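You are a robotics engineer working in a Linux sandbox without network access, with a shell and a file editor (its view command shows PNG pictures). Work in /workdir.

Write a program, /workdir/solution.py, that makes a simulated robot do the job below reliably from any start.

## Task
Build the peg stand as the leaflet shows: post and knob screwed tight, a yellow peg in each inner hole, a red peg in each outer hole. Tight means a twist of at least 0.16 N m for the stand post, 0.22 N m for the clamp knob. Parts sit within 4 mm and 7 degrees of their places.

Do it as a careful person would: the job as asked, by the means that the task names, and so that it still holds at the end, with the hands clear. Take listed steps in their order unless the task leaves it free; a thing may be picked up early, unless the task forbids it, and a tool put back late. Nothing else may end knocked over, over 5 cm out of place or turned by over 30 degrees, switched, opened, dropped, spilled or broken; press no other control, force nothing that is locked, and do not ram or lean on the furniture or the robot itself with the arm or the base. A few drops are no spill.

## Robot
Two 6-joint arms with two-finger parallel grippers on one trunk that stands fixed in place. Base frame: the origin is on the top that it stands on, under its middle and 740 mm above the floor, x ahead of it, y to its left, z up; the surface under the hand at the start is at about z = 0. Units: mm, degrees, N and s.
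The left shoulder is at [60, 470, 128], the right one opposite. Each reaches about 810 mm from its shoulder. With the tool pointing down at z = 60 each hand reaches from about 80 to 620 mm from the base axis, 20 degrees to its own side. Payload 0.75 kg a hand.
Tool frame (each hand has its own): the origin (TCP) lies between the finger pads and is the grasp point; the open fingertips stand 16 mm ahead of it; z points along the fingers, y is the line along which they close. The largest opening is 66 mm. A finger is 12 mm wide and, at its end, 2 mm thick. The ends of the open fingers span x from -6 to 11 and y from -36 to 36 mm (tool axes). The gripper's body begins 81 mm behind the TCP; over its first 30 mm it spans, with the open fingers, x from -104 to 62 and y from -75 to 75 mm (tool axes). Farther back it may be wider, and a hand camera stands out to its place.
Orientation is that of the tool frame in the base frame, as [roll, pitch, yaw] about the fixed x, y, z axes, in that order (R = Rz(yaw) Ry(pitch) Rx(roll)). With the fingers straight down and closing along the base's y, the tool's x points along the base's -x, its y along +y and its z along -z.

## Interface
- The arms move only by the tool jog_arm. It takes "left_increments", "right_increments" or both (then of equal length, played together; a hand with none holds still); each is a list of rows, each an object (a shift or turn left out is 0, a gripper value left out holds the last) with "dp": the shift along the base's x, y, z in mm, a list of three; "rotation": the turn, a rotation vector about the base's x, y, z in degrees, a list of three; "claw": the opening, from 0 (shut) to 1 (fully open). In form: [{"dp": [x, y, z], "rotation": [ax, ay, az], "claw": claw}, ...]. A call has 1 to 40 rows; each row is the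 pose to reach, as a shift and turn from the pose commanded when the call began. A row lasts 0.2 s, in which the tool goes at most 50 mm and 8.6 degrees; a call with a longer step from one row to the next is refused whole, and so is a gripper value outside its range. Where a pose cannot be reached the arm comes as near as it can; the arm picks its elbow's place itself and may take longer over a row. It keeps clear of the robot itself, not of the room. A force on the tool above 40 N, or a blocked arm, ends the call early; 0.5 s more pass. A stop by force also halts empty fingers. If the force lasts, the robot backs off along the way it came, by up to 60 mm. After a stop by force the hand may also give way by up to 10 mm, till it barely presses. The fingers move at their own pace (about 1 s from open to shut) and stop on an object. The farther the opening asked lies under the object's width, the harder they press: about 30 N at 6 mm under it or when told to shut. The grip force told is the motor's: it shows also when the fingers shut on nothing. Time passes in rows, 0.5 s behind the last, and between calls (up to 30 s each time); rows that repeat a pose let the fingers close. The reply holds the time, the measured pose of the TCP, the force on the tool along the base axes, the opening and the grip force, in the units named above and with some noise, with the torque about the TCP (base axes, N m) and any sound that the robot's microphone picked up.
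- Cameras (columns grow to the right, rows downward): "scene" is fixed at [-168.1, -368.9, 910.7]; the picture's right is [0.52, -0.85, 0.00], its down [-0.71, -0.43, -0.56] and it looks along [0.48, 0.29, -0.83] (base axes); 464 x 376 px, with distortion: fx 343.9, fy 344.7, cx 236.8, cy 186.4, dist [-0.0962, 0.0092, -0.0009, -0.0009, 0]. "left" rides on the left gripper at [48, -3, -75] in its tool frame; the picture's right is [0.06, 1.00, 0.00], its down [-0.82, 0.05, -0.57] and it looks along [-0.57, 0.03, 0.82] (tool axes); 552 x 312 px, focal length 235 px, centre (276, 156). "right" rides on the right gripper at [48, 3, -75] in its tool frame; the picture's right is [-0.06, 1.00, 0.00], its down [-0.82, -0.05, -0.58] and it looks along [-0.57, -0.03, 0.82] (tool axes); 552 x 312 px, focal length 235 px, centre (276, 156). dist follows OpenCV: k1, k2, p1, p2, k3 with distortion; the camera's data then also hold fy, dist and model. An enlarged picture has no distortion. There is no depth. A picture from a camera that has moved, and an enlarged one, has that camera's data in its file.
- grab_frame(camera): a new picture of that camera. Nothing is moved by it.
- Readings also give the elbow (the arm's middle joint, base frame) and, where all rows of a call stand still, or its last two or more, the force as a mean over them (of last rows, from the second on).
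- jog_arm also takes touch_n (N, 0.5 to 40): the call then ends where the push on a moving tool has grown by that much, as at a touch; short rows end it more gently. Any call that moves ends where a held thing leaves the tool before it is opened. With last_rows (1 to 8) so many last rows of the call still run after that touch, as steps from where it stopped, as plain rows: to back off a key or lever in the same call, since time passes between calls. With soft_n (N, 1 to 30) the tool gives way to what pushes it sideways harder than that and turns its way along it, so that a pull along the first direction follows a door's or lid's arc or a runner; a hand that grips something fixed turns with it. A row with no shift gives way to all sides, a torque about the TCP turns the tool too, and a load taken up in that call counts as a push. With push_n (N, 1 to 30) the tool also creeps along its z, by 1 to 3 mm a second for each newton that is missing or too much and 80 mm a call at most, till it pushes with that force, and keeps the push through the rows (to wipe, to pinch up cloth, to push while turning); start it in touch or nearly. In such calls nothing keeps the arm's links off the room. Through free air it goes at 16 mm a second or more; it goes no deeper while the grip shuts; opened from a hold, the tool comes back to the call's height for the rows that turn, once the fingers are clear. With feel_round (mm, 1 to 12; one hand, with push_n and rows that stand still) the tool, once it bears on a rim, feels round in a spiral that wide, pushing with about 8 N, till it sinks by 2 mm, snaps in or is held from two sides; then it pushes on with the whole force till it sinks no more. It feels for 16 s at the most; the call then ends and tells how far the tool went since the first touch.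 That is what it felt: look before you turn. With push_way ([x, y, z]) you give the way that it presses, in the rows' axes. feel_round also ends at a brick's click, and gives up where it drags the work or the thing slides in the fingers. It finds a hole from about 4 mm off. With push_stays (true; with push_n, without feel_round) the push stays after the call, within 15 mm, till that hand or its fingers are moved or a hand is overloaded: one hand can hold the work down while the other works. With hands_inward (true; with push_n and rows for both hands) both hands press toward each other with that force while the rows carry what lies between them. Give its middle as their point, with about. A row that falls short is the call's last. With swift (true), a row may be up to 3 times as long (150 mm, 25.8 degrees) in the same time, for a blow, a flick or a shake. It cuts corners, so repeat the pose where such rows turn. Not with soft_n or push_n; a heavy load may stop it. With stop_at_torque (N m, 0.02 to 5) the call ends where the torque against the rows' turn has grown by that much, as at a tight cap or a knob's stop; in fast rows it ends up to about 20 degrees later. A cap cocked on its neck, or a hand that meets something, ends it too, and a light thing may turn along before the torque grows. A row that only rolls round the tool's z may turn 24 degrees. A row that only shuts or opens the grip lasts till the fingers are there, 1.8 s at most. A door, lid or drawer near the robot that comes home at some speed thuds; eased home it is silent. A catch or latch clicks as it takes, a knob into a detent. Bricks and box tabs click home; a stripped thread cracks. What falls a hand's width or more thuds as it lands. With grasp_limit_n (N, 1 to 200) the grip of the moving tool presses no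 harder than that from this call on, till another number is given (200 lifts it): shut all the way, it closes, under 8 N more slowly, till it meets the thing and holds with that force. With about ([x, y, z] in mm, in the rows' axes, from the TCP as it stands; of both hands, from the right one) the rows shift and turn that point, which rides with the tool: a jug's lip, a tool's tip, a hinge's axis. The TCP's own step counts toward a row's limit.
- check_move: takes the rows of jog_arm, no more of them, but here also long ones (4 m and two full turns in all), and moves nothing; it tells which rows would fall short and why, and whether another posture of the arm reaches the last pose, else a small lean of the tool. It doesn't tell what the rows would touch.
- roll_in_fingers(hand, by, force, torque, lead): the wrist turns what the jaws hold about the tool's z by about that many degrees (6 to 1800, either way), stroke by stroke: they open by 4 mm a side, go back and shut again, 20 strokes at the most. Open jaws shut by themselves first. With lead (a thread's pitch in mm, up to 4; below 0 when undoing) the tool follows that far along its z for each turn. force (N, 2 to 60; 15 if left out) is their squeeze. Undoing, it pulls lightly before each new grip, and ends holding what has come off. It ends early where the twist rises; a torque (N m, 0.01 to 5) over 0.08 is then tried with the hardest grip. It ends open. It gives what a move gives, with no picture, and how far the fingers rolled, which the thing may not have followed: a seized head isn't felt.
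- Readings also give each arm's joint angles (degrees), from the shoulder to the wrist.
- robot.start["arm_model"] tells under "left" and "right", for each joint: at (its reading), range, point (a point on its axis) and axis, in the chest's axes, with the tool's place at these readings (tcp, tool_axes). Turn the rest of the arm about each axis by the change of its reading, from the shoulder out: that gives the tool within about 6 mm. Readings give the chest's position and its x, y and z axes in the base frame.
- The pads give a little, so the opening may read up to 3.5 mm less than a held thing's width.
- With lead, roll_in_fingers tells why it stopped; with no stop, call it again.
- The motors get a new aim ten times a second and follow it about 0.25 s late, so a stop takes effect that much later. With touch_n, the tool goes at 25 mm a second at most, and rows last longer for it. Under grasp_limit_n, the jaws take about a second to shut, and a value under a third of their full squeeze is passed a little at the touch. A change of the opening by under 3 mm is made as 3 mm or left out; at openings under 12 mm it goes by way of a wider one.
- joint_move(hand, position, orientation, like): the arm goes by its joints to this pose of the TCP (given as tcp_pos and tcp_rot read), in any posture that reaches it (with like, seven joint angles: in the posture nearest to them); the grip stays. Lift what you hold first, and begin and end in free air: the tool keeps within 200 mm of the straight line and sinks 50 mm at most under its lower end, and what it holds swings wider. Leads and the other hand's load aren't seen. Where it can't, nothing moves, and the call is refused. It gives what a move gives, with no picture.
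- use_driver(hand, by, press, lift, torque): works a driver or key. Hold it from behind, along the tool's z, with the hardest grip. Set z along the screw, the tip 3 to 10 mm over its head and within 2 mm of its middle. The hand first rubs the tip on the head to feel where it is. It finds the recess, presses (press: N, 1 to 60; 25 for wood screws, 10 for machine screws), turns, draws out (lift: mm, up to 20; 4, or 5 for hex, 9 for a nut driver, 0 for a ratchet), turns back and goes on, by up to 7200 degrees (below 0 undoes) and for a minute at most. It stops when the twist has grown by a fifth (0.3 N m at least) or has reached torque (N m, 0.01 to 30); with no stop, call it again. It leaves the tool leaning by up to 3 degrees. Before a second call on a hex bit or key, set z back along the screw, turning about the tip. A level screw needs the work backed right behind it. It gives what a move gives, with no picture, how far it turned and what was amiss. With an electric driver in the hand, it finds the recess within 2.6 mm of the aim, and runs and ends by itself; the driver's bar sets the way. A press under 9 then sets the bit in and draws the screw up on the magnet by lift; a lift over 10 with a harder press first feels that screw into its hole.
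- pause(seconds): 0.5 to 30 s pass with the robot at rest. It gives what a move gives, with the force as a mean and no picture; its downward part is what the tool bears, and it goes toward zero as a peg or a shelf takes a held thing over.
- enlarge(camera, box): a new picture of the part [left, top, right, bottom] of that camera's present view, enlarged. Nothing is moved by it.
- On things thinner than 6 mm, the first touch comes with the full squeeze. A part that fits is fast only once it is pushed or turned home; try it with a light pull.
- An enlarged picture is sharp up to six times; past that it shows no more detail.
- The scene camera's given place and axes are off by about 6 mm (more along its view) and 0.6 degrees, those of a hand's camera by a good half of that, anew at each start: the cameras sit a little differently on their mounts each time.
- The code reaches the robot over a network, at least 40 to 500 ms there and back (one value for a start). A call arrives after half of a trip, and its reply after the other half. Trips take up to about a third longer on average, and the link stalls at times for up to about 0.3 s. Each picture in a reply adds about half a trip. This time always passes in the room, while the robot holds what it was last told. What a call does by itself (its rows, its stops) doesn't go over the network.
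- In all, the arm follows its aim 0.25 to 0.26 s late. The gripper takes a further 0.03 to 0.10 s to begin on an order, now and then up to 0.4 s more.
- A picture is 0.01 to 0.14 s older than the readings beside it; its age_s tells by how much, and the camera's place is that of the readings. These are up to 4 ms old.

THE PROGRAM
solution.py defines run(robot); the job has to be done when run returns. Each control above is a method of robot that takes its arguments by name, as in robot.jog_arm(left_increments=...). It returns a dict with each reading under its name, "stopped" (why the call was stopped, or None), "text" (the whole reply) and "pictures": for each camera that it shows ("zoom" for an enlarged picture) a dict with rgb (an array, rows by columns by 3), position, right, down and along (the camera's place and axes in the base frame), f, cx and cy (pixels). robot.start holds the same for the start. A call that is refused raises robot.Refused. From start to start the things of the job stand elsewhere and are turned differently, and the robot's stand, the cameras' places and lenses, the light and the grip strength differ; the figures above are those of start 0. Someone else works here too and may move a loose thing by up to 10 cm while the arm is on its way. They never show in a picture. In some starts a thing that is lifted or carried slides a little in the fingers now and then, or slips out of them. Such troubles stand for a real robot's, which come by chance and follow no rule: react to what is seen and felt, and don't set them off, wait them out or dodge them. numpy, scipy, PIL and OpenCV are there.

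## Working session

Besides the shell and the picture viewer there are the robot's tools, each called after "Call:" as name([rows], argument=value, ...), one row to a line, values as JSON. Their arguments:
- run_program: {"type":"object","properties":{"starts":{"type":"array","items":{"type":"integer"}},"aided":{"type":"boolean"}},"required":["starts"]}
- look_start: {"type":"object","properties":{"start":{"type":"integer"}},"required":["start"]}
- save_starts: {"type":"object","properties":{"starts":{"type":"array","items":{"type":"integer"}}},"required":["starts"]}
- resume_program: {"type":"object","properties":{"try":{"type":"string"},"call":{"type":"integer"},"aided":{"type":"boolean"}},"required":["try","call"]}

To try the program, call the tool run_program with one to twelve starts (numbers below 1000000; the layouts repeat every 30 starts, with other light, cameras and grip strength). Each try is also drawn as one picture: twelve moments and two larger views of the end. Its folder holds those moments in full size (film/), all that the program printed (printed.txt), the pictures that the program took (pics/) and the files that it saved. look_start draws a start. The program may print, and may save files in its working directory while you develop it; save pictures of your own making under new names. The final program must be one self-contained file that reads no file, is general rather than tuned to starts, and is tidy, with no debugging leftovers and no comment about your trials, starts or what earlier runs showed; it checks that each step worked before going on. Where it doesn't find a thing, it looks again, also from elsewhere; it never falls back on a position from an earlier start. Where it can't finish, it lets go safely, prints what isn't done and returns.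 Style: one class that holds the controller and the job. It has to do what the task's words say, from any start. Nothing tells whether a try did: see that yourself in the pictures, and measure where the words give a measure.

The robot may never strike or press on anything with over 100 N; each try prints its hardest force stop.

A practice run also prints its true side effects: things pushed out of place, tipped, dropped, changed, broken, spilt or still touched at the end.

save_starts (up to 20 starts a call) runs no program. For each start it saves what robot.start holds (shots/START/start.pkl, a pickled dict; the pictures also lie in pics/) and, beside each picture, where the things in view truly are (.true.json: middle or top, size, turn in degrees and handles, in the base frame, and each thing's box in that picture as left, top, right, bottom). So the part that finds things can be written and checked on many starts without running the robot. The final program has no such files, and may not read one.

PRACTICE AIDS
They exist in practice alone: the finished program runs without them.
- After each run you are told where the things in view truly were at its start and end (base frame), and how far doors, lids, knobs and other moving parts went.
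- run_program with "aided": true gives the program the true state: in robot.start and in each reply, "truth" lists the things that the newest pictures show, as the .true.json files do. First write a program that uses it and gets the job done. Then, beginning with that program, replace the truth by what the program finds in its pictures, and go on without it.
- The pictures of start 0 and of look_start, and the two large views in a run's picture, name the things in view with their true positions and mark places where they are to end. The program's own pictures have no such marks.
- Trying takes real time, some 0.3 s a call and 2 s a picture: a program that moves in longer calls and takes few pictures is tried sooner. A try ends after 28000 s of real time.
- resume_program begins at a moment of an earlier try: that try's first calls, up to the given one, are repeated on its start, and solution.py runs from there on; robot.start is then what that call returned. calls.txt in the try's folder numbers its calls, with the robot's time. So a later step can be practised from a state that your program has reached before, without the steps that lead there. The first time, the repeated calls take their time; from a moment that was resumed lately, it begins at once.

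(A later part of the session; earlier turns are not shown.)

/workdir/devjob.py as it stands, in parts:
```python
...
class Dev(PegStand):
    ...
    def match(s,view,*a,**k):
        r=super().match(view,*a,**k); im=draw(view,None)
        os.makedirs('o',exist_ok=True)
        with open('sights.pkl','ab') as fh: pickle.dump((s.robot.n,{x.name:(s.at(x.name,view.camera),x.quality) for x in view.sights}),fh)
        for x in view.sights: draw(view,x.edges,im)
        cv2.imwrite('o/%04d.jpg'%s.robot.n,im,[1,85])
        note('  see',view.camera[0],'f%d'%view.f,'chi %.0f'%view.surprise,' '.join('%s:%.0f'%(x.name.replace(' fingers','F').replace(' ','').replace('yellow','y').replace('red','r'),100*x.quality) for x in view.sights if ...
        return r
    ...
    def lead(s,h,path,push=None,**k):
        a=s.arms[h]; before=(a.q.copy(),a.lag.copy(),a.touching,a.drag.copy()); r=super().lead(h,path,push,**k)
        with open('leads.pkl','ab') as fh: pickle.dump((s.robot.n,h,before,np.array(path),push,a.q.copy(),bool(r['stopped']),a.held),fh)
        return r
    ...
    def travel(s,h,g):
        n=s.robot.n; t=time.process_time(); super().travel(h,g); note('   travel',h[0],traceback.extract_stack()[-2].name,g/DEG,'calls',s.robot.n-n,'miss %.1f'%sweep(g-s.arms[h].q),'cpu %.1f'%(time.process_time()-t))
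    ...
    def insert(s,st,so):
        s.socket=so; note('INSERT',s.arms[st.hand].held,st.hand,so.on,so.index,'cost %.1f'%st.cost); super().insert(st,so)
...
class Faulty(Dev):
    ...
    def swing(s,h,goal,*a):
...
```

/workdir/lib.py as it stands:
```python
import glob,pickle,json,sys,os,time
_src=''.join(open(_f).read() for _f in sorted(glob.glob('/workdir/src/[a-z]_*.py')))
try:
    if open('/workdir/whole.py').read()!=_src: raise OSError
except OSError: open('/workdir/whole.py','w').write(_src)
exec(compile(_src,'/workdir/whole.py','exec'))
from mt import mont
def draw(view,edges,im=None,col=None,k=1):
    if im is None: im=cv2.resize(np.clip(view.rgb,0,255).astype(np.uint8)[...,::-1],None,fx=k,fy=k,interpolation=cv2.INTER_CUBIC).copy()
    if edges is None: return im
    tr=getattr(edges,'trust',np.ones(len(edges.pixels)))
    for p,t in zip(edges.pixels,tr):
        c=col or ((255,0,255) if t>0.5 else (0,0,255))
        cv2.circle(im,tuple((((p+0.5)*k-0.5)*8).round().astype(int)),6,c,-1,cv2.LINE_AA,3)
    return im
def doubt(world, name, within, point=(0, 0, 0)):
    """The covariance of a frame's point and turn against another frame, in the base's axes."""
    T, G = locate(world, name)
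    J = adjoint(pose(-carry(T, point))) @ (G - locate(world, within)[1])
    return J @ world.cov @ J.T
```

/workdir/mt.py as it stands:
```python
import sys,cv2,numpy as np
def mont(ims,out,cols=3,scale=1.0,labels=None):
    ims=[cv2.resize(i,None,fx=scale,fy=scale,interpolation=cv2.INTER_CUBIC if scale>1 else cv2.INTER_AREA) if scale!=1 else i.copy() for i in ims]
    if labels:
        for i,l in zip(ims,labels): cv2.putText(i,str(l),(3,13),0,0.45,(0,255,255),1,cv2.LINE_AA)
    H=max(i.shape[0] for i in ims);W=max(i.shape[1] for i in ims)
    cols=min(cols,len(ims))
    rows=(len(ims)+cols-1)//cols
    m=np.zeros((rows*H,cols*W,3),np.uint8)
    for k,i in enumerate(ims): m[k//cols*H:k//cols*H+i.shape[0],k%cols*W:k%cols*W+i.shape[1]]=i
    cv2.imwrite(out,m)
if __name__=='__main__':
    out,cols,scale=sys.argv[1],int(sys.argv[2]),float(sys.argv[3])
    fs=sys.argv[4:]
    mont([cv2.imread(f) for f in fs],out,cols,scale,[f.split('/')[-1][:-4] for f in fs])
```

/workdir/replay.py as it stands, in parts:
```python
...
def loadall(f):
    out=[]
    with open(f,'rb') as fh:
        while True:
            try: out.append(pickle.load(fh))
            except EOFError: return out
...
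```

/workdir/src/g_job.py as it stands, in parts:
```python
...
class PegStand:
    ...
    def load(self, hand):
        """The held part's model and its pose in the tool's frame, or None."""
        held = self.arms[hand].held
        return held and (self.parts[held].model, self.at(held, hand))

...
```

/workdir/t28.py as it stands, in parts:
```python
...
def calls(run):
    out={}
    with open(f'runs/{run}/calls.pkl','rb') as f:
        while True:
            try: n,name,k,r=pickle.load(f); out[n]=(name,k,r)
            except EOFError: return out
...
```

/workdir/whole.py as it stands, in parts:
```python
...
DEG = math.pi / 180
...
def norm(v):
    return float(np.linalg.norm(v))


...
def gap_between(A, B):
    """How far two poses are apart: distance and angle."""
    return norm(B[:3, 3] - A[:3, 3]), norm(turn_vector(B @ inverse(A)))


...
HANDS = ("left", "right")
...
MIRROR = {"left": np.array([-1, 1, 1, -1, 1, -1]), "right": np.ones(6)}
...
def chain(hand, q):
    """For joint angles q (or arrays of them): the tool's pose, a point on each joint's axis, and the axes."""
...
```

```bash
cd /workdir && ./lg 043_start94 42 54 200 | grep -v "see s\|checkpoint\|yaws"; ./lg 043_start94 113 170 200 | grep -v "see s\|checkpoint\|yaws"
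```

```text
[42 89s] see l f376 chi 1 foot:85 mat [86]
[42 89s] STEP fit_part ('post',)
[42 89s] PICK post right cost 1.0 w 22 T [-11. 0. 106.5] tilt 90
[43 96s] travel l park [10. -24. 100.4 -0.8 102.6 12.1] calls 1 miss 10.2 cpu 0.0
[44 98s] jaws r 38.0 -> 38.1 0.1
[45 103s] travel r pick [37.3 24.5 88.9 15.5 84.7 128.4] calls 1 miss 2.9 cpu 0.1
[46 103s] see r f287 chi 25 post:87 knob:86 y3:77 r1:60 r3:47 mat [34, 78, 84]
[46 103s] post true [320. -207. 22.] tilt 88 yaw -179 err [-0.3 -0.3 1.2] dtilt 0.3
[47 105s] glide r [-14.8 1.4 -30.2] err [1.1 -1.7 0.4] [-0.2 0.1 -0.2] F [0.8 0.2 1.9] 
[48 105s] see r f249 chi 3 post:86 knob:88 y3:64 r1:35 mat [45, 79, 83]
[48 105s] post true [320. -207. 22.] tilt 88 yaw -179 err [-0.6 -1.2 0.4] dtilt 0.4
[49 108s] glide r [-7.9 -0. -19.6] err [4.5 0.6 8.4] [0.5 -0.5 -0.] F [4.2 0. 16.3] 
[50 110s] glide r [-4.5 -0.6 -8.4] err [4.3 0.6 7.5] [0.9 -1.2 -0.5] F [5.2 -1.1 25.9] 
[51 111s] <jog_arm> stopped in row 3 (right hand): the force on the tool passed its limit at 40 N (the readings are from after the stop); the commanded pose is now the measured one stopped in row 3 (r
[51 111s] glide r [-4.3 -0.6 -7.5] err [4.3 0.5 8.2] [0.8 -0.6 -0.4] F [-1.3 -0.5 4.2] 
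[51 111s] TROUBLE the right hand does not get to the post ['fit_part', 'pick', 'pick', 'pick']
[52 113s] glide r [12.7 0.9 33.7] err [3.1 2.6 6.] [0.7 -1. -0.4] F [-1.2 0.5 -4.7] 
[54 113s] STEP fit_part ('post',)
[54 113s] PICK post right cost 0.5 w 22 T [-11. 0. 136.5] tilt 90
[113 197s] STEP fit_part ('post',)
[113 197s] PICK post left cost 1.8 w 22 T [-13.2 0. 71.8] tilt 110
[114 206s] travel r park [-9.5 -25. 102.5 3.6 101.8 -3.7] calls 1 miss 4.8 cpu 0.1
[115 207s] jaws l 38.0 -> 38.1 0.1
[117 215s] travel l pick [-73.3 46.5 51.3 17.5 55.2 14.1] calls 2 miss 8.3 cpu 0.1
[118 215s] see l f349 chi 21 post:86 knob:83 mat [88, 85]
[118 215s] post true [320. -206. 22.] tilt 88 yaw -179 err [-0.5 -1.8 0.1] dtilt 0.0
[119 217s] glide l [9.6 -15.9 -34.6] err [3.4 2.4 -1.6] [-0.2 0.3 0.6] F [-4.3 16.4 0.8] 
[120 217s] see l f302 chi 1 post:86 knob:87 mat [88, 78]
[120 217s] post true [320. -206. 22.] tilt 88 yaw -179 err [-0. -2.7 -0.] dtilt 0.3
[121 220s] glide l [5.1 -10.5 -14.6] err [-0.6 -1.4 2.5] [-0.2 -0.1 -0.2] F [-4.9 16.8 0.8] 
[122 221s] glide l [0.6 1.4 -2.5] err [-0.3 -1.7 2.6] [-0.6 -0.3 -0.2] F [5.9 -18.6 0.4] 
[123 223s] glide l [0.3 1.7 -2.6] err [0.4 -1.2 2.2] [0.1 -0.1 -0.1] F [-5.3 15.8 3.] 
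[124 224s] glide l [-0.4 1.2 -2.2] err [0.1 -1. 2.2] [-0.4 -0.1 0.1] F [5.6 -18.9 1.5] 
[125 226s] jaws l 0 -> 20.5 33.0
[126 228s] glide l [0. 0. 60.] err [-1.4 1.6 -3.9] [0.8 0.2 -0.1] F [-6. 17.3 -3.1] 
[127 228s] see l f282 chi 2 post:83 mat [88, 85]
[127 228s] post true [319. -204. 78.] tilt 89 yaw -179 err [-0.2 -2.6 -0.1] dtilt -0.0
[127 228s] picked, slip [-6.9 0.2 -1.] [1.2 -29.4 0.9]
[128 235s] INJECT post post mid [350.6 -205. 95.2] z [-20. -53.5 4.9] yaw -43.6
[129 236s] <jog_arm> None heard: thud
[129 236s] jaws l 30.5 -> 30.5 0.0
[131 239s] jaws l 0 -> 0.0 25.8
[131 239s] TROUBLE injected drop ['fit_part', 'regrip', 'travel', 'travel', '<genexpr>', 'swing']
[132 240s] jaws l 0 -> 0.0 25.6
[134 240s] STEP seek ('post', array([29.3, -173.2]))
[136 249s] travel l park [8.9 -24.1 100.6 -0.7 102.5 11.3] calls 2 miss 5.0 cpu 0.1
[137 254s] travel r look_down [29.7 -10.1 85.8 18.3 87.5 142.3] calls 1 miss 6.4 cpu 0.0
[138 254s] see r f392 chi 61 hub:79 knob:84 y1:82 y3:83 r1:61 r2:79 mat [64, 82, 61]
[138 254s] STEP fit_part ('post',)
[138 254s] PICK post right cost 0.8 w 22 T [-7.2 0. 74.7] tilt 80
[139 257s] jaws r 38.0 -> 38.1 0.1
[141 265s] travel r pick [45.7 14.5 101.8 0.7 53.6 -0.6] calls 2 miss 3.5 cpu 0.1
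[142 265s] see r f312 chi 35 hub:85 post:89 mat [81]
[142 265s] post true [347. -188. 22.] tilt 88 yaw 141 err [-0.2 -3.3 -1.1] dtilt 1.1
[143 268s] glide r [10.7 3. -32.8] err [0.4 -0.3 1.] [0.1 0.2 -0.4] F [0. 0.3 2.4] 
[144 268s] see r f256 chi 3 hub:81 post:89 mat [77]
[144 268s] post true [347. -188. 22.] tilt 88 yaw 141 err [-0.4 -3.3 -1.1] dtilt 1.0
[145 270s] glide r [2.7 1.9 -20.5] err [-0.5 0.8 5.7] [0.2 -0.2 0.4] F [-4.6 -2.8 12.5] 
[146 272s] glide r [0.5 -0.8 -5.7] err [-0.3 0.7 5.5] [0.4 -0.2 -0.3] F [-7.3 -6.6 19.4] 
[147 273s] glide r [0.3 -0.7 -5.5] err [0.8 1.2 5.3] [0.3 -0.3 -0.2] F [-11.9 -11.4 24.2] 
[148 275s] glide r [-0.8 -1.2 -5.3] err [1.3 1.7 5.5] [0.4 -0.4 0.5] F [-11.3 -11.2 29.8] 
[149 276s] jaws r 0 -> 20.5 32.8
[150 279s] glide r [0. 0. 60.] err [7.5 -9.4 -21.7] [-1.3 0.5 -1.] F [-0.5 1.1 -5.1] 
[151 279s] see r f235 chi 7 post:87 mat [80]
[151 279s] post true [349. -193. 61.] tilt 87 yaw 141 err [-0.4 -2.9 -0.2] dtilt 0.4
[151 279s] picked, slip [1.1 2.1 5.9] [0.8 -0.7 -0.]
[151 279s] INSERT post right foot 0 cost 0.1
[158 290s] REFUSED joint_move it found no way there; nothing moved [74.4 19.8 0. 104.9 39.2 -18.8 121.8] [254.6 86.8 157.8]
[158 290s] REFUSED joint_move it found no way there; nothing moved [75.2 20.8 0. 105.4 41.6 -23.1 126.5] [257.8 85.6 154.4]
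[158 290s] REFUSED joint_move it found no way there; nothing moved [76.9 23.1 0. 106.2 48. -33.5 137.5] [268.5 77.6 147.1]
[158 290s] REFUSED joint_move it found no way there; nothing moved [78.5 25.3 0. 107. 54.1 -43.3 147.8] [278.4 63.3 138.5]
[157 290s] TROUBLE no free way for the right hand ['fit_part', 'insert', 'insert', 'travel', 'travel']
[158 293s] jaws r 0 -> 20.5 33.0
[160 293s] STEP fit_part ('post',)
[160 293s] INSERT post right foot 0 cost 0.1
[163 298s] REFUSED joint_move it found no way there; nothing moved [61.1 14.2 0. 103.9 -23.5 -13.1 -35.] [330.8 51.1 213.2]
[163 298s] REFUSED joint_move it found no way there; nothing moved [59.6 18. 0. 104.1 -33.8 -23.2 -67.2] [325.4 62.7 198.4]
[163 298s] REFUSED joint_move it found no way there; nothing moved [58.1 21.7 0. 104.2 -43.4 -33. -98.5] [311.1 70.1 180.4]
[163 298s] REFUSED joint_move it found no way there; nothing moved [56.6 25.5 0. 104.4 -53.5 -43.4 -131.6] [287.8 71.1 156.]
[162 298s] TROUBLE no free way for the right hand ['fit_part', 'insert', 'insert', 'travel', 'travel']
[163 300s] jaws r 0 -> 20.5 32.7
[165 300s] STEP fit_part ('post',)
[165 300s] INSERT post right foot 0 cost 0.1
[166 300s] REFUSED joint_move it found no way there; nothing moved [61. 14.6 0. 103.9 -24. -13.5 -36.2] [330.8 52.1 209.9]
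[166 300s] REFUSED joint_move it found no way there; nothing moved [59.6 18.3 0. 104. -33.5 -23.4 -67.6] [325.7 63.5 196.6]
[166 300s] REFUSED joint_move it found no way there; nothing moved [58.2 22. 0. 104.1 -43.1 -33.3 -99.] [311.3 70.9 178.2]
[166 300s] REFUSED joint_move it found no way there; nothing moved [56.7 25.8 0. 104.2 -52.6 -43.2 -130.3] [289.5 72.1 154.9]
[165 300s] TROUBLE no free way for the right hand ['fit_part', 'insert', 'insert', 'travel', 'travel']
[166 304s] jaws r 0 -> 20.5 33.1
[168 304s] STEP fit_part ('post',)
[168 304s] INSERT post right foot 0 cost 0.1
[169 304s] REFUSED joint_move it found no way there; nothing moved [61. 14.6 0. 104. -24. -13.5 -36.2] [330.8 52. 209.9]
[169 304s] REFUSED joint_move it found no way there; nothing moved [59.6 18.3 0. 104.1 -33.5 -23.4 -67.6] [325.7 63.4 196.7]
[169 304s] REFUSED joint_move it found no way there; nothing moved [58.2 22. 0. 104.2 -43. -33.3 -98.9] [311.3 70.8 178.3]
[169 304s] REFUSED joint_move it found no way there; nothing moved [56.7 25.7 0. 104.3 -52.5 -43.2 -130.3] [289.6 72. 155.]
[168 304s] TROUBLE no free way for the right hand ['fit_part', 'insert', 'insert', 'travel', 'travel']
[169 308s] jaws r 0 -> 20.5 32.9
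```

```bash
cd /workdir && cat > t37.py <<'E'
from lib import *
import re
from replay import loadall
np.set_printoptions(linewidth=220,suppress=True,precision=0)
ok=[];bad=[]
for d in sorted(sum((glob.glob(f'runs/{r}_*') for r in sys.argv[1:]),[])):
    if not os.path.exists(d+'/calls.pkl'): continue
    C=loadall(d+'/calls.pkl'); 
    for a,b in zip(C,C[1:]):
        if b[1]=='joint_move':
            h=b[2]['hand']; ok.append((d,b[0],h,np.delete(a[3][h+'_joint angles'],2)*MIRROR[h],np.delete(b[2]['like'],2)*MIRROR[h],a[3][h+'_gripper_width'],a[3][h+'_gripper_force'],b[3]['time_s']-a[3]['time_s']))
    seen=set()
    for l in open(d+'/log.txt'):
        m=re.match(r'\[(\d+) \d+s\] REFUSED joint_move (.*?) \[(.*?)\] \[(.*?)\]',l)
        if m:
            n=int(m.group(1)); like=np.delete(np.array(m.group(3).split(),float),2); p=np.array(m.group(4).split(),float)
            a=[c for c in C if c[0]<n][-1]
            h=min(HANDS,key=lambda h:norm(chain(h,like*MIRROR[h]*DEG)[0][:3,3]-p))
            q=np.delete(a[3][h+'_joint angles'],2)*MIRROR[h]
            key=tuple((q/3).round())
            if key in seen: continue
            seen.add(key); bad.append((d,n,h,q,like*MIRROR[h],a[3][h+'_gripper_width'],a[3][h+'_gripper_force']))
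            print(d[5:],n,h[0],m.group(2)[:12],q,like*MIRROR[h],np.array(a[3][h+'_tcp_pos']),p,a[3][h+'_gripper_width'],round(a[3][h+'_gripper_force']))
print(len(ok),'ok;',sum(o[3][4]*o[4][4]<0 for o in ok),'flips;',sum(o[3][4]*o[4][4]<0 and o[6]>10 for o in ok),'loaded flips')
pickle.dump((ok,bad),open('v/jm.pkl','wb'))
E
python t37.py 038 039 040 041 043
```

```text
043_start101 303 l it found no  [-34. -30. 122. 135. -14.  23.] [-40. -24. 106. 100.  15.  -6.] [367. 223. 369.] [412. 240. 511.] 25.6 33
043_start101 306 l it found no  [-34. -30. 122. 136. -14.  22.] [-38. -19. 106. 110.  13.  39.] [369. 223. 369.] [437. 223. 486.] 25.6 33
043_start101 310 l it found no  [-33. -39. 123. 148. -20.   9.] [-44. -18.  97.  83.  24. -26.] [334. 248. 392.] [426. 223. 530.] 25.6 33
043_start101 314 l it found no  [-35. -37. 120. 139. -14.   5.] [-43. -28. 104.  99.  19. -22.] [341. 238. 428.] [383. 254. 554.] 25.6 33
043_start101 318 l it found no  [-40. -39. 117. 131. -12.  24.] [-52. -13.  87.  50.  43. -39.] [307. 220. 475.] [411. 185. 483.] 25.6 33
043_start118 303 r it found no  [ -8. -24. 100.  -2. 103.  -8.] [ 53.   6.  90. -13. -22. -35.] [ 284. -507.  300.] [393.   5. 455.] 65.7 0
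043_start93 62 r it found no  [ 62.  14.  96.  13.  14. -60.] [ 73.  10. 111.  22. -23. -14.] [317.  47. 192.] [246.  61. 238.] 20.7 24
043_start93 928 r it found no  [113. -17. 110.  51.  33.  17.] [127. -18. 105.  57. -14.  34.] [-188. -107.  344.] [-177.  -89.  502.] 20.3 24
043_start93 930 r it found no  [120. -22. 118.  57.  24.  46.] [125. -25. 117.  73. -26.  83.] [-206. -142.  330.] [-105.  -92.  446.] 20.3 24
043_start93 934 r it found no  [125. -26. 104.  27.  33.  79.] [126. -25. 111.  52. -24.  87.] [-210. -172.  423.] [-125. -108.  515.] 20.3 24
043_start94 158 r it found no  [ 69.  12. 102.  18.  14.  87.] [ 74.  20. 105.  39. -19. 122.] [242.  50. 159.] [255.  87. 158.] 20.5 33
043_start94 163 r it found no  [ 65.   4. 104.   2.  14.  51.] [ 61.  14. 104. -24. -13. -35.] [285.  17. 224.] [331.  51. 213.] 20.5 32
043_start95 224 l it found no  [-80. -24. 123. -30.  27. -60.] [-78. -25. 124. -61. -13. -30.] [ 83.  75. 276.] [190.  74. 376.] 10.8 23
043_start95 225 l it found no  [-80. -25. 117. -25.  33. -67.] [-75. -22. 128. -45. -23. -44.] [ 83.  77. 313.] [225.  77. 352.] 10.8 23
043_start95 227 l it found no  [-80. -37. 121. -23.  34. -73.] [-74. -22. 132. -56. -34. -64.] [ 74. 125. 350.] [262. 111. 333.] 10.8 23
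043_start95 228 l it found no  [-77. -43. 118. -19.  33. -83.] [-68. -25. 142. -68. -43. -76.] [ 95. 150. 408.] [313. 199. 266.] 10.8 23
043_start97 324 l it found no  [-26.  -5. 122.  37.  13. -33.] [ -26.   -5.  120.   60.  -32. -101.] [484. 298. 175.] [448. 169. 288.] 10.7 26
998 ok; 173 flips; 65 loaded flips
```

```bash
cd /workdir && cat > t38.py <<'E'
from lib import *
np.set_printoptions(linewidth=220,suppress=True,precision=0)
ok,bad=pickle.load(open('v/jm.pkl','rb'))
def feat(o):
    h,a,b=o[2],o[3]*DEG,o[4]*DEG
    T=chain(h,np.linspace(a,b,21))[0]; p=T[:,:3,3]
    up=T[0,:3,:3].T@Z; tilt=np.arccos(((T[:,:3,:3]@up)[:,2]).clip(-1,1))/DEG
    return np.array([min(p[0,2],p[-1,2])-p[:,2].min(), tilt[-1], tilt.max(), gap_between(T[0],T[-1])[1]/DEG, norm(p[0]-p[-1]), p[-1,2]-p[0,2], abs(b-a)[3]/DEG, abs(b-a)[5]/DEG, a[4]/DEG, b[4]/DEG, o[5]])
L=[o for o in ok if o[3][4]*o[4][4]<0 and o[6]>10]
print('sink tiltend tiltmax rot dist dz dq4 dq6 q5a q5b width')
F=np.array([feat(o) for o in L]); print(np.percentile(F,[0,10,50,90,100],axis=0))
F=np.array([feat(o) for o in bad if o[6]>10]); print(np.percentile(F,[0,10,50,90,100],axis=0))
print(collections.Counter((o[0][5:8],round(o[5])) for o in L))
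for o in L:
    if '043' in o[0]: print(o[0][5:],o[1],o[2][0],o[3],o[4],o[5],'%.1f'%o[7])
E
python t38.py; grep -c REFUSED runs/03[89]_*/log.txt runs/04[01]_*/log.txt | grep -v ":0"
```

```text
sink tiltend tiltmax rot dist dz dq4 dq6 q5a q5b width
[[   0.    1.    2.   10.   15. -101.    0.    2.  -29.  -32.   10.]
 [   0.   19.   19.   24.   45.  -35.    1.    7.  -14.  -24.   10.]
 [   0.   31.   31.   34.   86.   40.    6.   18.   14.  -14.   21.]
 [   0.   43.   43.   45.  122.   93.   20.   38.   23.   14.   25.]
 [   1.   79.   79.   79.  161.  152.   36.   53.   28.   20.   26.]]
[[   0.   21.   21.   27.   39. -143.    6.    7.  -20.  -43.   11.]
 [   0.   30.   30.   43.   66.  -17.   13.    9.  -14.  -33.   11.]
 [   0.   51.   51.   61.  141.   92.   26.   30.   14.  -16.   20.]
 [   0.  101.  101.  109.  176.  130.   57.   66.   33.   21.   26.]
 [   0.  146.  146.  150.  262.  139.   80.   86.   34.   43.   26.]]
Counter({('041', 21): 8, ('040', 21): 7, ('038', 20): 6, ('043', 21): 5, ('040', 20): 4, ('043', 10): 4, ('038', 21): 3, ('040', 10): 3, ('043', 20): 3, ('038', 26): 2, ('038', 23): 2, ('040', 26): 2, ('041', 20): 2, ('041', 23): 2, ('041', 10): 2, ('043', 26): 2, ('043', 11): 2, ('038', 11): 1, ('038', 10): 1, ('040', 11): 1, ('041', 26): 1, ('041', 11): 1, ('043', 24): 1})
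043_start101 93 r [ 57.  20.  85.  14.  14. -47.] [ 67.  10.  98.  19. -19. -17.] 20.8 1.5
043_start101 321 l [-40. -39. 117. 130. -12.  25.] [-45. -29. 105.  98.  13.  -2.] 25.6 2.6
043_start102 254 l [-51. -28. 128.  19.  18. -44.] [-54. -24. 130.  28. -19. -91.] 10.5 1.6
043_start106 179 l [-74. -24. 113. -20.  20. -18.] [-82. -25. 108. -32. -14. -32.] 25.9 1.5
043_start106 210 r [ 53.   7.  94.  26. -14. 106.] [49. 14. 82. 49. 13. 69.] 10.3 1.4
043_start118 45 r [ 70.  22.  89.  34.  14. 104.] [ 77.  16. 104.  52. -14. 122.] 20.3 1.3
043_start118 306 l [-53.   8.  76.  -2.  14.   3.] [-53.   6.  89.  11. -18.  16.] 10.4 6.3
043_start119 92 r [58. 14. 94.  9. 13. 22.] [ 67.   7. 107.  10. -24.  -8.] 20.7 1.5
043_start90 93 r [ 57.  17.  83. -11.  14.  25.] [ 64.  16. 101.  -6. -18.  12.] 20.8 1.5
043_start91 60 r [60. 22. 80.  8. 24.  7.] [ 70.  21.  86.  19. -14. -16.] 20.5 1.7
043_start91 727 l [-74. -18.  98. -50.  14. -13.] [-88. -17. 112. -62. -14.  -0.] 23.6 1.5
043_start93 64 r [ 66.  19.  74.   9.  23. -38.] [ 72.  17. 108.  16. -23. -12.] 20.7 1.8
043_start93 938 r [131. -24. 105.  22.  25.  96.] [132. -21. 104.  41. -14.  94.] 20.3 1.7
043_start95 232 l [-76. -37. 121. -31.  14. -65.] [-74. -30. 125. -47. -13. -39.] 10.8 1.3
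043_start95 457 l [-42. -22. 112.  17.  13.  73.] [-52. -28. 123.  23. -23.  62.] 10.5 1.6
043_start96 43 l [-49.  19.  93. -34.  15. -30.] [-53.   8. 115. -35. -14. -36.] 20.8 1.6
043_start97 327 l [-26.  -5. 122.  37.  13. -33.] [-26.  -5. 121.  51. -13. -73.] 10.7 2.4
runs/038_start64/log.txt:1
runs/038_start72/log.txt:2
runs/038_start77/log.txt:14
runs/040_start65/log.txt:1
runs/040_start87/log.txt:1
runs/041_start66/log.txt:3
runs/041_start78/log.txt:1
runs/041_start84/log.txt:1
runs/041_start85/log.txt:1
```

```bash
cd /workdir && grep checkpoint runs/043_start94/log.txt | tail -9 | head -3; cat > solution.py <<'E'
import sys; sys.path.insert(0,'/workdir')
from devjob import *
def run(robot):
    j=Dev(robot,'/workdir/runs/043_start94/ck_11.pkl'); h='right'; arm=j.arms[h]; rng=np.random.default_rng(1)
    np.set_printoptions(precision=0)
    j.travel(h,np.array([20,-25,100,0,30,0])*DEG)
    def to(q):
        q=q.copy(); q[4]=abs(q[4])*np.sign(arm.q[4]); j.swing(h,q); return np.sign(arm.q[4])
    for i in range(40):
        mode=['pure','hop','jog','swift'][i%4]
        m=np.array([20,-25,100,rng.uniform(-130,130),0,rng.uniform(-100,100)])*DEG
        d=np.r_[rng.normal(0,3,3),rng.normal(0,12),0,rng.normal(0,15)]*DEG*(mode!='pure')
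        s=to(m-d+14*DEG*np.eye(6)[4]); a=arm.q.copy(); b=m+d-s*14*DEG*np.eye(6)[4]; t=j.robot.t
        try:
            if mode in('pure','hop'): r=j.hop(h,b)
            elif mode=='jog': r=j.lead(h,list(np.linspace(a,b,14)[1:]))
            else: r=j.lead(h,list(np.linspace(a,b,4)[1:]),swift=True)
            print(mode,a/DEG,b/DEG,'miss',(arm.q-b)/DEG,'rot %.0f'%(gap_between(chain(h,a)[0],chain(h,b)[0])[1]/DEG),'t %.1f'%(j.robot.t-t),r['stopped'] or '')
        except robot.Refused as e: print(mode,a/DEG,b/DEG,'REFUSED rot %.0f'%(gap_between(chain(h,a)[0],chain(h,b)[0])[1]/DEG),str(e)[:30])
E
```

```text
[160 293s] checkpoint 11 call 160
[165 300s] checkpoint 12 call 165
[168 304s] checkpoint 13 call 168
```

Call:
resume_program(try="043_start94", call=160, aided=true)

```text
start 94: the program ran to its end; ended at 597 s after 95 calls; force stops 6, the hardest at 43 N; side effects: drip post is still touched; picture: runs/044_start94/film.png
truly, at the start (base frame, mm): weighted foot middle [250.0, 10.0, 28.0], turned -13.0 degrees; arm hub middle [385.0, -78.0, 25.0], turned -171.0 degrees; peg arm middle [206.0, 201.0, 21.0], turned -163.0 degrees; yellow hanging peg middle [200.0, -200.0, 46.0], turned -99.0 degrees; red hanging peg middle [183.0, -299.0, 46.0], turned -99.0 degrees; peg arm middle [249.0, 310.0, 11.0], turned -154.0 degrees; yellow hanging peg middle [256.0, -260.0, 46.0], turned -99.0 degrees; red hanging peg middle [192.0, -250.0, 46.0], turned -99.0 degrees; peg arm middle [381.0, 217.0, 27.0], turned -99.0 degrees; yellow hanging peg middle [239.0, -359.0, 46.0], turned -99.0 degrees; red hanging peg middle [264.0, -211.0, 46.0], turned -99.0 degrees; peg arm middle [494.0, 261.0, 25.0], turned -155.0 degrees; yellow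 hanging peg middle [175.0, -348.0, 46.0], turned -99.0 degrees; red hanging peg middle [248.0, -310.0, 46.0], turned -99.0 degrees; stand post middle [320.0, -213.0, 22.0], turned -179.0 degrees; clamp knob middle [364.0, -309.0, 18.0], turned -99.0 degrees
truly, at the end (base frame, mm): weighted foot middle [274.0, 91.0, 28.0], turned -13.0 degrees; arm hub middle [383.0, -68.0, 25.0], turned -178.0 degrees; peg arm middle [207.0, 208.0, 20.0], turned -160.0 degrees; yellow hanging peg middle [201.0, -193.0, 46.0], turned -100.0 degrees; red hanging peg middle [184.0, -291.0, 46.0], turned -100.0 degrees; peg arm middle [251.0, 317.0, 11.0], turned -153.0 degrees; yellow hanging peg middle [257.0, -253.0, 46.0], turned -100.0 degrees; red hanging peg middle [192.0, -242.0, 46.0], turned -100.0 degrees; peg arm middle [382.0, 222.0, 27.0], turned -100.0 degrees; yellow hanging peg middle [240.0, -351.0, 46.0], turned -100.0 degrees; red hanging peg middle [265.0, -204.0, 46.0], turned -100.0 degrees; peg arm middle [496.0, 267.0, 25.0], turned -155.0 degrees; yellow hanging peg middle [176.0, -340.0, 46.0], turned -100.0 degrees; red hanging peg middle [248.0, -302.0, 46.0], turned -100.0 degrees; stand post middle [458.0, -350.0, 515.0], turned 138.0 degrees; clamp knob middle [365.0, -301.0, 18.0], turned -100.0 degrees
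14.  -51.] miss [ 0.  0. -0. -2.  0.  3.] rot 32 t 3.5 
swift [ 21. -23. 101.  83. -15.  58.] [ 19. -28.  99.  60.  14.  58.] miss [ 0.  0. -1. -1.  1.  2.] rot 35 t 1.6 
pure [  20.  -25.  100. -106.   13.   -6.] [  20.  -25.  100. -110.  -14.   -2.] miss [ 0.  0.  0. -1.  0.  1.] rot 28 t 1.5 
hop [ 20. -22.  98.  77. -15.  20.] [ 21. -28. 103.  63.  14. -11.] miss [-0.  0.  0.  0. -0. -1.] rot 54 t 1.6 
jog [ 23. -24.  95. -81.  14.  43.] [  17.  -26.  105. -112.  -14.   49.] miss [-0. -0.  0. -1. -0.  1.] rot 35 t 3.4 
swift [ 18. -24. 101. 120. -15.  16.] [ 23. -26.  98. 126.  14.  36.] miss [-0.  0. -0. -1. -0.  1.] rot 45 t 1.7 
pure [ 20. -25. 100. -75.  13.  95.] [ 20. -25. 100. -78. -14.  98.] miss [ 0.  0.  0. -1.  0.  1.] rot 28 t 1.5 
hop [  25.  -28.  101.   15.  -13. -106.] [ 15. -23.  98. -13.  14. -87.] miss [ 0.  0.  0. -1. -0.  1.] rot 32 t 1.7 
jog [ 20. -22.  91. -84.  14.  96.] [ 20. -28. 109. -65. -14.  64.] miss [-0.  0.  0. -1.  0.  0.] rot 31 t 3.5 
swift [ 25. -25. 101.  65. -15.  11.] [ 15. -24.  99.  94.  14.  40.] miss [-0. -0. -0. -2. -0.  2.] rot 59 t 1.6 
pure [ 20. -25. 100.  -2.  14. -78.] [ 20. -25. 100.  -6. -14. -74.] miss [ 0. -0.  0. -1.  0.  1.] rot 28 t 1.6 
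hop [ 23. -26. 101. 102. -15.  58.] [ 17. -24.  98.  94.  14.  27.] miss [ 0.  0.  0. -0. -0. -0.] rot 46 t 1.6 
jog [ 21. -27. 102. 124.  14.  16.] [ 19. -23.  98. 117. -14.  -0.] miss [-0.  0. -0.  1.  0. -1.] rot 37 t 3.5 
swift [ 21. -24. 101.  44. -14.  20.] [ 19. -26.  99.  46.  14.  10.] miss [ 0.  0. -0.  0.  0. -1.] rot 25 t 1.5 
pure [ 20. -25. 100.  57.  14. -45.] [ 20. -25. 100.  57. -14. -45.] miss [-0.  0.  0. -1.  0.  1.] rot 28 t 1.5 
hop [ 19. -26. 101.  12. -14.  84.] [ 21. -24.  99. -37.  14.  98.] miss [-0.  0. -0.  1. -0. -1.] rot 43 t 1.9 
jog [  17.  -23.  103. -123.   13.  -76.] [  22.  -27.   97. -123.  -14.  -79.] miss [ 0.  0. -1. -2. -0.  1.] rot 28 t 4.1 
swift [ 14. -23. 105. -61. -14. -76.] [ 25. -27.  95. -48.  14. -86.] miss [ 0. -0. -0.  1.  0. -2.] rot 14 t 1.4 
pure [ 20. -24. 100.  48.  15. -68.] [ 20. -25. 100.  48. -14. -69.] miss [ 0.  0.  0.  1.  0. -1.] rot 29 t 1.6 
hop [ 19. -24. 102. -16. -13. 102.] [ 21. -26.  97.  -2.  14.  50.] miss [ 0.  0.  0. -1.  0.  1.] rot 42 t 1.7 
jog [ 24. -25. 100. 109.  14.  66.] [ 16. -25. 100. 131. -14.  37.] miss [-0. -0. -0.  1.  1. -2.] rot 35 t 3.4 
swift [  27.  -34.  102. -103.  -15.   76.] [  13.  -16.   98. -117.   14.   98.] miss [  7. -10.   3.  17. -15. -21.] rot 41 t 1.4
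```

```bash
cd /workdir && head -19 runs/044_start94/printed.txt | cut -c1-170; grep -v "^\[.*\] *\(glide\|travel\)" runs/044_start94/log.txt | cut -c1-260 | tail -8
```

```text
pure [ 21. -25. 101.   1.  14.  93.] [ 20. -25. 100.   3. -14.  90.] miss [-0.  0.  0. -2. -0.  2.] rot 28 t 1.5 
hop [ 19. -25.  98. -17. -14.  15.] [ 21. -25. 102. -32.  14.   7.] miss [ 0.  0.  0. -1. -0.  0.] rot 38 t 1.5 
jog [ 20. -24. 102. -48.  14.  -9.] [ 20. -26.  98. -54. -14.  -9.] miss [ 0.  0. -1. -2.  0.  2.] rot 33 t 3.4 
swift [ 17. -17. 106. -53. -14.   2.] [ 23. -33.  94. -59.  14.  -9.] miss [ -3.   8.   6.  -1. -14.   9.] rot 26 t 1.7 
pure [ 20. -26. 100. -60.   0.  -0.] [ 20. -25. 100. -88. -14.  94.] miss [-0.  0. -0. -1.  0.  1.] rot 68 t 2.5 
hop [ 21. -20.  99. 107. -14. -73.] [  18.  -30.  101.  110.   14. -110.] miss [-0.  0.  0. -1.  0.  1.] rot 45 t 1.6 
jog [ 23. -25. 100.  24.  14. -40.] [ 17. -25. 100.  25. -14. -56.] miss [-0. -0.  0.  1.  1. -1.] rot 34 t 3.5 
swift [ 20. -23.  98.  90. -15.  22.] [ 21. -27. 102.  77.  14.  50.] miss [ 0. -0.  0. -0. -1. -0.] rot 33 t 1.5 
pure [ 20. -25. 100.  94.  14.  71.] [ 20. -25. 100.  92. -14.  72.] miss [-0.  0. -0.  0.  1. -0.] rot 28 t 1.6 
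hop [ 20. -23.  99.  48. -15.  92.] [ 21. -26. 101.  66.  14.  42.] REFUSED rot 41 it found no way there; nothing
jog [ 21. -23.  98. -93. -14. -17.] [ 19. -27. 102. -88.  14.  10.] miss [ 0. -0.  0.  1.  0. -0.] rot 44 t 3.4 
swift [ 20. -24.  97. 102.  14.  94.] [ 20. -26. 102. 111. -14.  41.] miss [-1. -0.  0.  1.  1. -1.] rot 53 t 1.8 
pure [ 20. -25. 100.  86. -14. -87.] [ 20. -25. 100.  86.  14. -87.] miss [ 0.  0. -0. -1. -0.  1.] rot 28 t 1.6 
hop [ 20. -24.  96. -52.  14. -23.] [  20.  -26.  103. -111.  -14.  -23.] REFUSED rot 64 it found no way there; nothing
jog [ 19. -23.  97. -28.  15.  34.] [ 21. -27. 103. -33. -14.  55.] miss [ 0. -0. -0.  1. -0. -1.] rot 34 t 3.4 
swift [ 23. -20.  95. -39. -14.  18.] [ 17. -30. 105. -42.  14.  -2.] miss [  2.   4.  -4. -10. -15.  21.] rot 41 t 1.9 
pure [ 20. -25. 100. -62. -13.  52.] [ 20. -25. 100. -63.  14.  53.] miss [-0.  0. -0. -1. -1.  1.] rot 28 t 1.6 
hop [ 15. -22. 108. -18.  14. -22.] [ 25. -30.  93.  -4. -14.  56.] REFUSED rot 106 it found no way there; nothing
jog [ 18. -22. 101. -94.  14. -71.] [  22.  -28.   98. -106.  -14.  -51.] miss [ 0.  0. -0. -2.  0.  3.] rot 32 t 3.5 
[169 320s]   <jog_arm> None right hand out of reach, approached as far as the arm can: row 2 (row 2: the arm can't take that pose from this posture; short by 34.0 mm and 4.0 degrees)
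[170 320s] REFUSED joint_move it found no way there; nothing moved [ 20. -25.   0. 100. -88.  14.  94.] [ 455. -381.  561.]
[181 348s] REFUSED joint_move it found no way there; nothing moved [ 21. -26.   0. 101.  66.  14.  42.] [ 413. -288.  545.]
[191 388s] REFUSED joint_move it found no way there; nothing moved [  20.  -26.    0.  103. -111.  -14.  -23.] [ 425. -294.  522.]
[194 401s]   <jog_arm> None right hand out of reach, approached as far as the arm can: row 2 (row 2: the arm can't take that pose from this posture; short by 24.0 mm and 7.0 degrees)
[198 406s] REFUSED joint_move it found no way there; nothing moved [ 25. -30.   0.  93.  -4. -14.  56.] [ 339. -336.  697.]
[251 597s]   <jog_arm> None right hand out of reach, approached as far as the arm can: row 2 (row 2: the arm can't take that pose from this posture; short by 42.0 mm and 7.0 degrees)
```

```bash
cd /workdir && ./lg 043_start94 54 112 150 | grep "PICK\|travel r pick\|glide r" | awk 'NR<=7 || /PICK|travel/'; python mt.py v/m.png 2 1.4 runs/043_start94/o/{0046,0048,0060,0144}.jpg
```

```text
[54 113s] PICK post right cost 0.5 w 22 T [-11. 0. 136.5] tilt 90
[56 118s] travel r pick [35. 21.2 93.7 14.1 83.5 126.1] calls 1 miss 3.9 cpu 0.0
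[58 120s] glide r [-12.3 -0.6 -32.5] err [-0.4 -0.2 -0.2] [0.3 0.2 -0.5] F [1.7 0.1 3.] 
[60 123s] glide r [-6.4 -0.4 -18.9] err [3.9 0.5 7.] [0.3 -0.7 0.3] F [4.3 -0.6 15.7] 
[61 124s] glide r [-3.9 -0.5 -7.] err [3.8 0.6 6.8] [0.2 -0.8 -0.2] F [1. -3.8 22.3] 
[62 126s] glide r [-3.8 -0.6 -6.8] err [4.1 0.5 6.5] [0.7 -0.6 -0.3] F [3.2 -3.9 32.3] 
[63 127s] glide r [-4.1 -0.5 -6.5] err [3.5 0.7 7.2] [0.6 -0.4 -0.6] F [-2.1 -1.1 2.4] 
[66 129s] PICK post right cost 1.1 w 22 T [-7. 0. 76.5] tilt 90
[68 135s] travel r pick [47.1 18.3 96. 6.9 71.1 139.5] calls 1 miss 3.8 cpu 0.0
[78 146s] PICK post right cost 3.5 w 22 T [-11. 0. 106.5] tilt 90
[80 152s] travel r pick [38.1 25. 87.9 14.9 85.4 129.6] calls 1 miss 2.9 cpu 0.0
[90 164s] PICK post right cost 3.1 w 22 T [-11. 0. 136.5] tilt 90
[92 169s] travel r pick [34.9 21.9 92.7 14.3 84.6 126.] calls 1 miss 2.7 cpu 0.0
[101 180s] PICK post right cost 3.6 w 22 T [-7. 0. 76.5] tilt 90
[103 185s] travel r pick [46.8 18.8 95.2 7.3 71.9 139.] calls 1 miss 3.7 cpu 0.0[ WARN:0@0.013] global loadsave.cpp:275 findDecoder imread_('runs/043_start94/o/0060.jpg'): can't open/read file: check file path/integrity
Traceback (most recent call last):
  File "/workdir/mt.py", line 15, in <module>
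    mont([cv2.imread(f) for f in fs],out,cols,scale,[f.split('/')[-1][:-4] for f in fs])
    ~~~~^^^^^^^^^^^^^^^^^^^^^^^^^^^^^^^^^^^^^^^^^^^^^^^^^^^^^^^^^^^^^^^^^^^^^^^^^^^^^^^^
  File "/workdir/mt.py", line 3, in mont
    ims=[cv2.resize(i,None,fx=scale,fy=scale,interpolation=cv2.INTER_CUBIC if scale>1 else cv2.INTER_AREA) if scale!=1 else i.copy() for i in ims]
         ~~~~~~~~~~^^^^^^^^^^^^^^^^^^^^^^^^^^^^^^^^^^^^^^^^^^^^^^^^^^^^^^^^^^^^^^^^^^^^^^^^^^^^^^^^^^^^^^^
cv2.error: OpenCV(4.12.0) /io/opencv/modules/imgproc/src/resize.cpp:4208: error: (-215:Assertion failed) !ssize.empty() in function 'resize'
```

View /workdir/v/m.png

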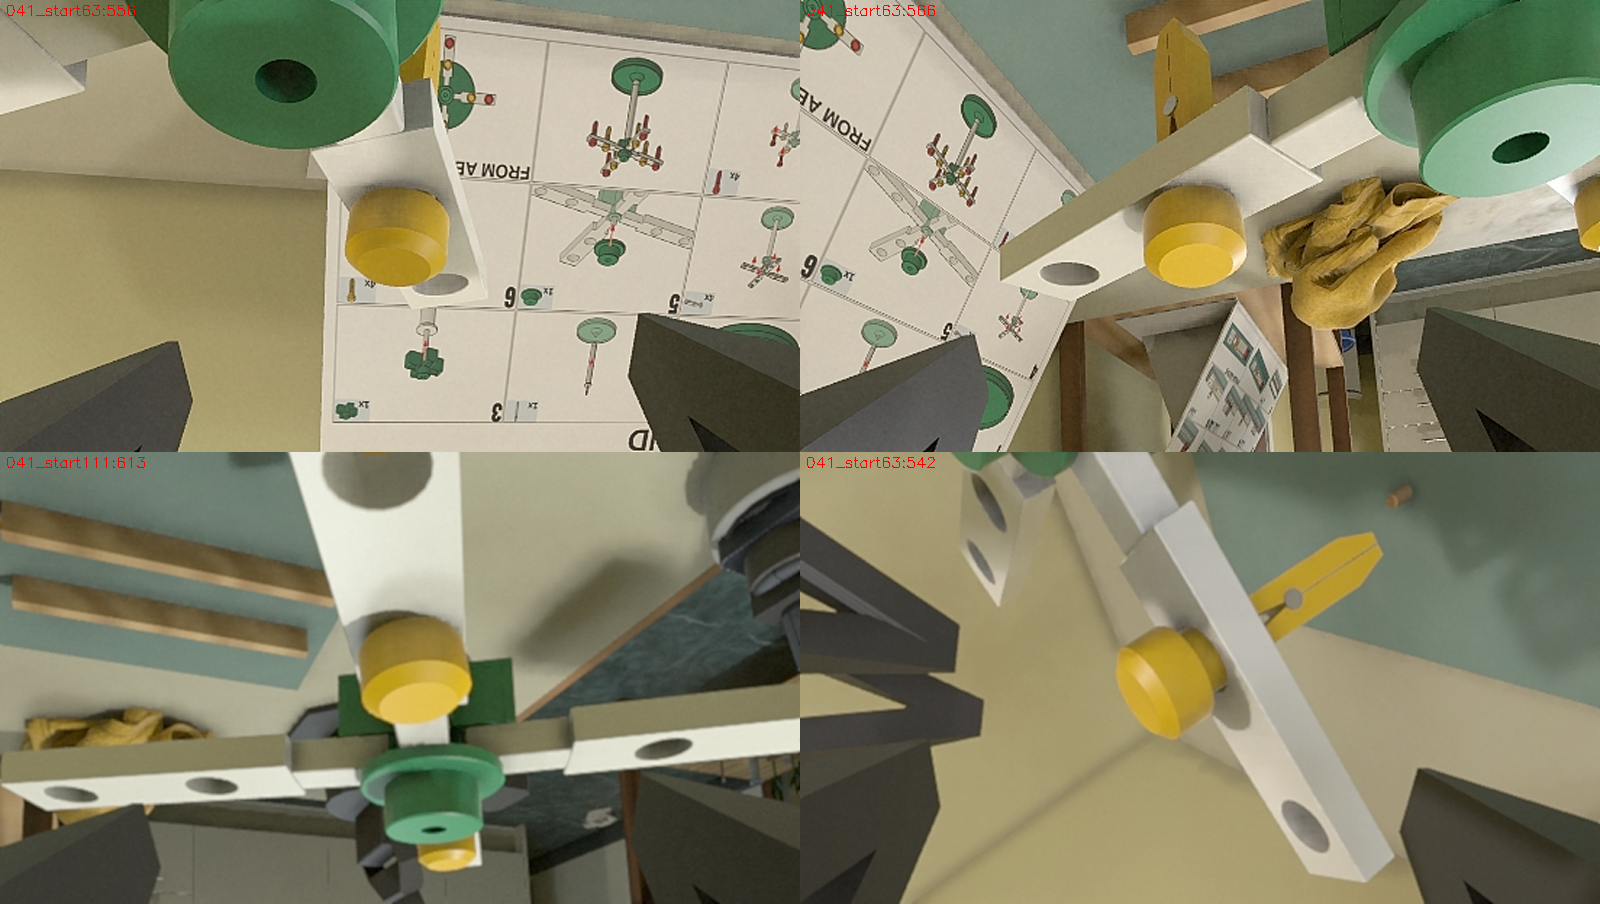

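```bash
cd /workdir && python mt.py v/m.png 2 0.9 runs/043_start94/o/{0046,0048,0120,0144}.jpg
```

```text
(no output)
```

View /workdir/v/m.png

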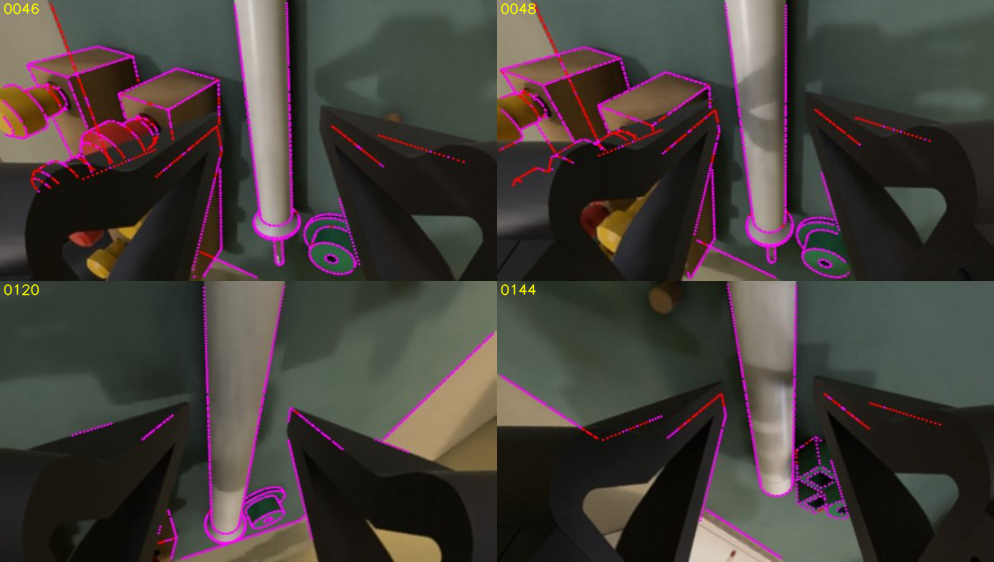

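```bash
cd /workdir && cat > t39.py <<'E'
from lib import *
from replay import loadall
np.set_printoptions(linewidth=220,suppress=True,precision=1)
for d in sorted(sum((glob.glob(f'runs/{r}_*') for r in sys.argv[1:]),[])):
    S=loadall(d+'/sights.pkl'); ck=pickle.load(open(sorted(glob.glob(d+'/ck_*'))[-1],'rb')); c1=pickle.load(open(d+'/ck_01.pkl','rb')); out=[]
    for h in HANDS:
        q=[s[h+' fingers'][1] for n,s in S if h+' fingers' in s]
        E=lambda ck: (inverse(ck['world'].nodes[h+' fingers'].T)@ck['world'].nodes[h+' camera'].T-ck['arms'][h].mount)[:3,3]
        out.append('%s q%2.0f/%2.0f %-18s d%.1f'%(h[0],100*np.mean(q[:5]),100*np.mean(q),E(ck),norm(E(ck)-E(c1))))
    print('%-13s'%d[5:],*out)
E
python t39.py 040 041 043
```

```text
040_start65   l q87/84 [-0.4 -1.9  7.6]   d0.1 r q85/86 [ 1.2  0.8 -3.1]   d0.4
040_start67   l q87/84 [ 3.4 -1.8 -6.9]   d0.3 r q86/85 [ 1.5  3.8 -2.2]   d0.4
040_start69   l q85/81 [-3.5 -0.6  2.1]   d0.6 r q86/85 [ 1.5 -1.2 -6.8]   d0.5
040_start74   l q85/81 [-1.   0.6  3.4]   d0.3 r q87/86 [-2.7 -0.3  4.8]   d0.6
040_start77   l q87/84 [-5.2  0.7 -1.1]   d0.5 r q87/85 [ 0.9 -2.5 -2.5]   d0.5
040_start79   l q84/84 [-1.4  0.6 -3.7]   d0.4 r q84/85 [ 4.4  1.1 -2.3]   d0.3
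040_start81   l q85/83 [-1.2  2.7  0.4]   d0.4 r q87/87 [-5.9  2.5  0.7]   d0.3
040_start82   l q86/84 [ 6.2  2.4 -4.8]   d0.4 r q88/86 [-0.7  1.7  1.9]   d0.4
040_start83   l q86/83 [ 1.5 -0.2  1.5]   d0.3 r q87/86 [ 0.2 -2.6 -0.6]   d0.6
040_start86   l q86/84 [ 0.   1.5 -2.6]   d0.4 r q85/85 [-3.  -3.   4.8]   d0.5
040_start87   l q86/85 [ 2.5  0.6 -3. ]   d0.2 r q87/86 [ 0.9 -1.9 -0.5]   d0.3
040_start89   l q85/83 [2.6 2.6 4.2]      d0.3 r q88/85 [-3.9 -3.   6.2]   d0.4
041_start107  l q87/84 [-3.8  3.1  3. ]   d0.3 r q86/86 [-3.9 -1.5  2.3]   d0.5
041_start109  l q87/83 [-7.3 -0.1  4. ]   d0.8 r q82/85 [-2.3 -0.3 -0.1]   d0.5
041_start111  l q86/84 [-4.1  1.4  1. ]   d0.4 r q86/85 [-1.6 -0.3  1. ]   d0.5
041_start112  l q86/83 [0.1 0.8 0.1]      d0.5 r q87/86 [-4.7  1.3  5.1]   d0.4
041_start63   l q85/82 [-3.4  1.1  5.9]   d0.4 r q86/87 [ 0.4 -3.2 -1. ]   d0.4
041_start66   l q87/85 [ 0.3  0.8 -0.6]   d0.2 r q88/86 [-0.7  0.1  1.3]   d0.6
041_start70   l q86/84 [-4.2 -0.7  3.2]   d0.4 r q87/86 [-2.9  0.5 -1.4]   d0.4
041_start78   l q86/85 [-1.7 -0.2  0.1]   d0.2 r q82/85 [ 1.7 -0.2 -6.2]   d0.5
041_start80   l q87/85 [-0.1 -3.7 -1.2]   d0.3 r q87/87 [ 1.1 -2.1 -1. ]   d0.4
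041_start84   l q86/83 [ 5.2  1.9 -6.6]   d0.6 r q85/87 [ 1.7 -2.3 -1.8]   d0.4
041_start85   l q87/83 [-0.3 -3.4  3.1]   d0.2 r q86/86 [-5.4  0.6  8. ]   d0.5
041_start88   l q85/85 [-0.5  1.1  3. ]   d0.2 r q87/85 [-0.3 -0.5 -0.3]   d0.5
043_start101  l q87/84 [-1.4  0.3  1.8]   d0.2 r q86/84 [ 1.3  1.8 -3.8]   d0.4
043_start102  l q83/82 [ 2.4 -1.1 -5.5]   d0.5 r q86/83 [ 0.3 -0.7 -1. ]   d0.2
043_start106  l q85/83 [-2.3  2.   6.7]   d0.2 r q87/86 [ 0.3 -1.7 -2.1]   d0.3
043_start118  l q86/85 [-1.3  3.1  1.6]   d0.2 r q87/86 [ 0.9  3.7 -1. ]   d0.3
043_start119  l q87/82 [ 2.2  0.3 -2.7]   d0.3 r q87/85 [-2.1 -1.6  0.3]   d0.3
043_start90   l q85/84 [ 2.3  3.8 -6.7]   d0.3 r q83/81 [ 2.7 -1.5 -7.9]   d0.3
043_start91   l q85/84 [ 0.8 -4.4  1.3]   d0.3 r q85/85 [2.1 1.5 2.7]      d0.5
043_start93   l q85/83 [ 1.3  1.6 -4.5]   d0.2 r q86/86 [-1.4  1.6  1.7]   d0.2
043_start94   l q85/85 [ 1.2 -0.6 -3.8]   d0.3 r q52/46 [-5.2 -0.9  4.8]   d1.4
043_start95   l q86/84 [-0.9  3.9  2.6]   d0.3 r q85/85 [ 1.6 -0.7  0.1]   d0.6
043_start96   l q86/83 [-4.3  2.9  4.1]   d0.3 r q88/87 [-5.5 -1.6  2.2]   d0.5
043_start97   l q86/82 [0.5 0.9 3.2]      d0.3 r q86/85 [-0.4  1.2 -2.3]   d0.4
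```

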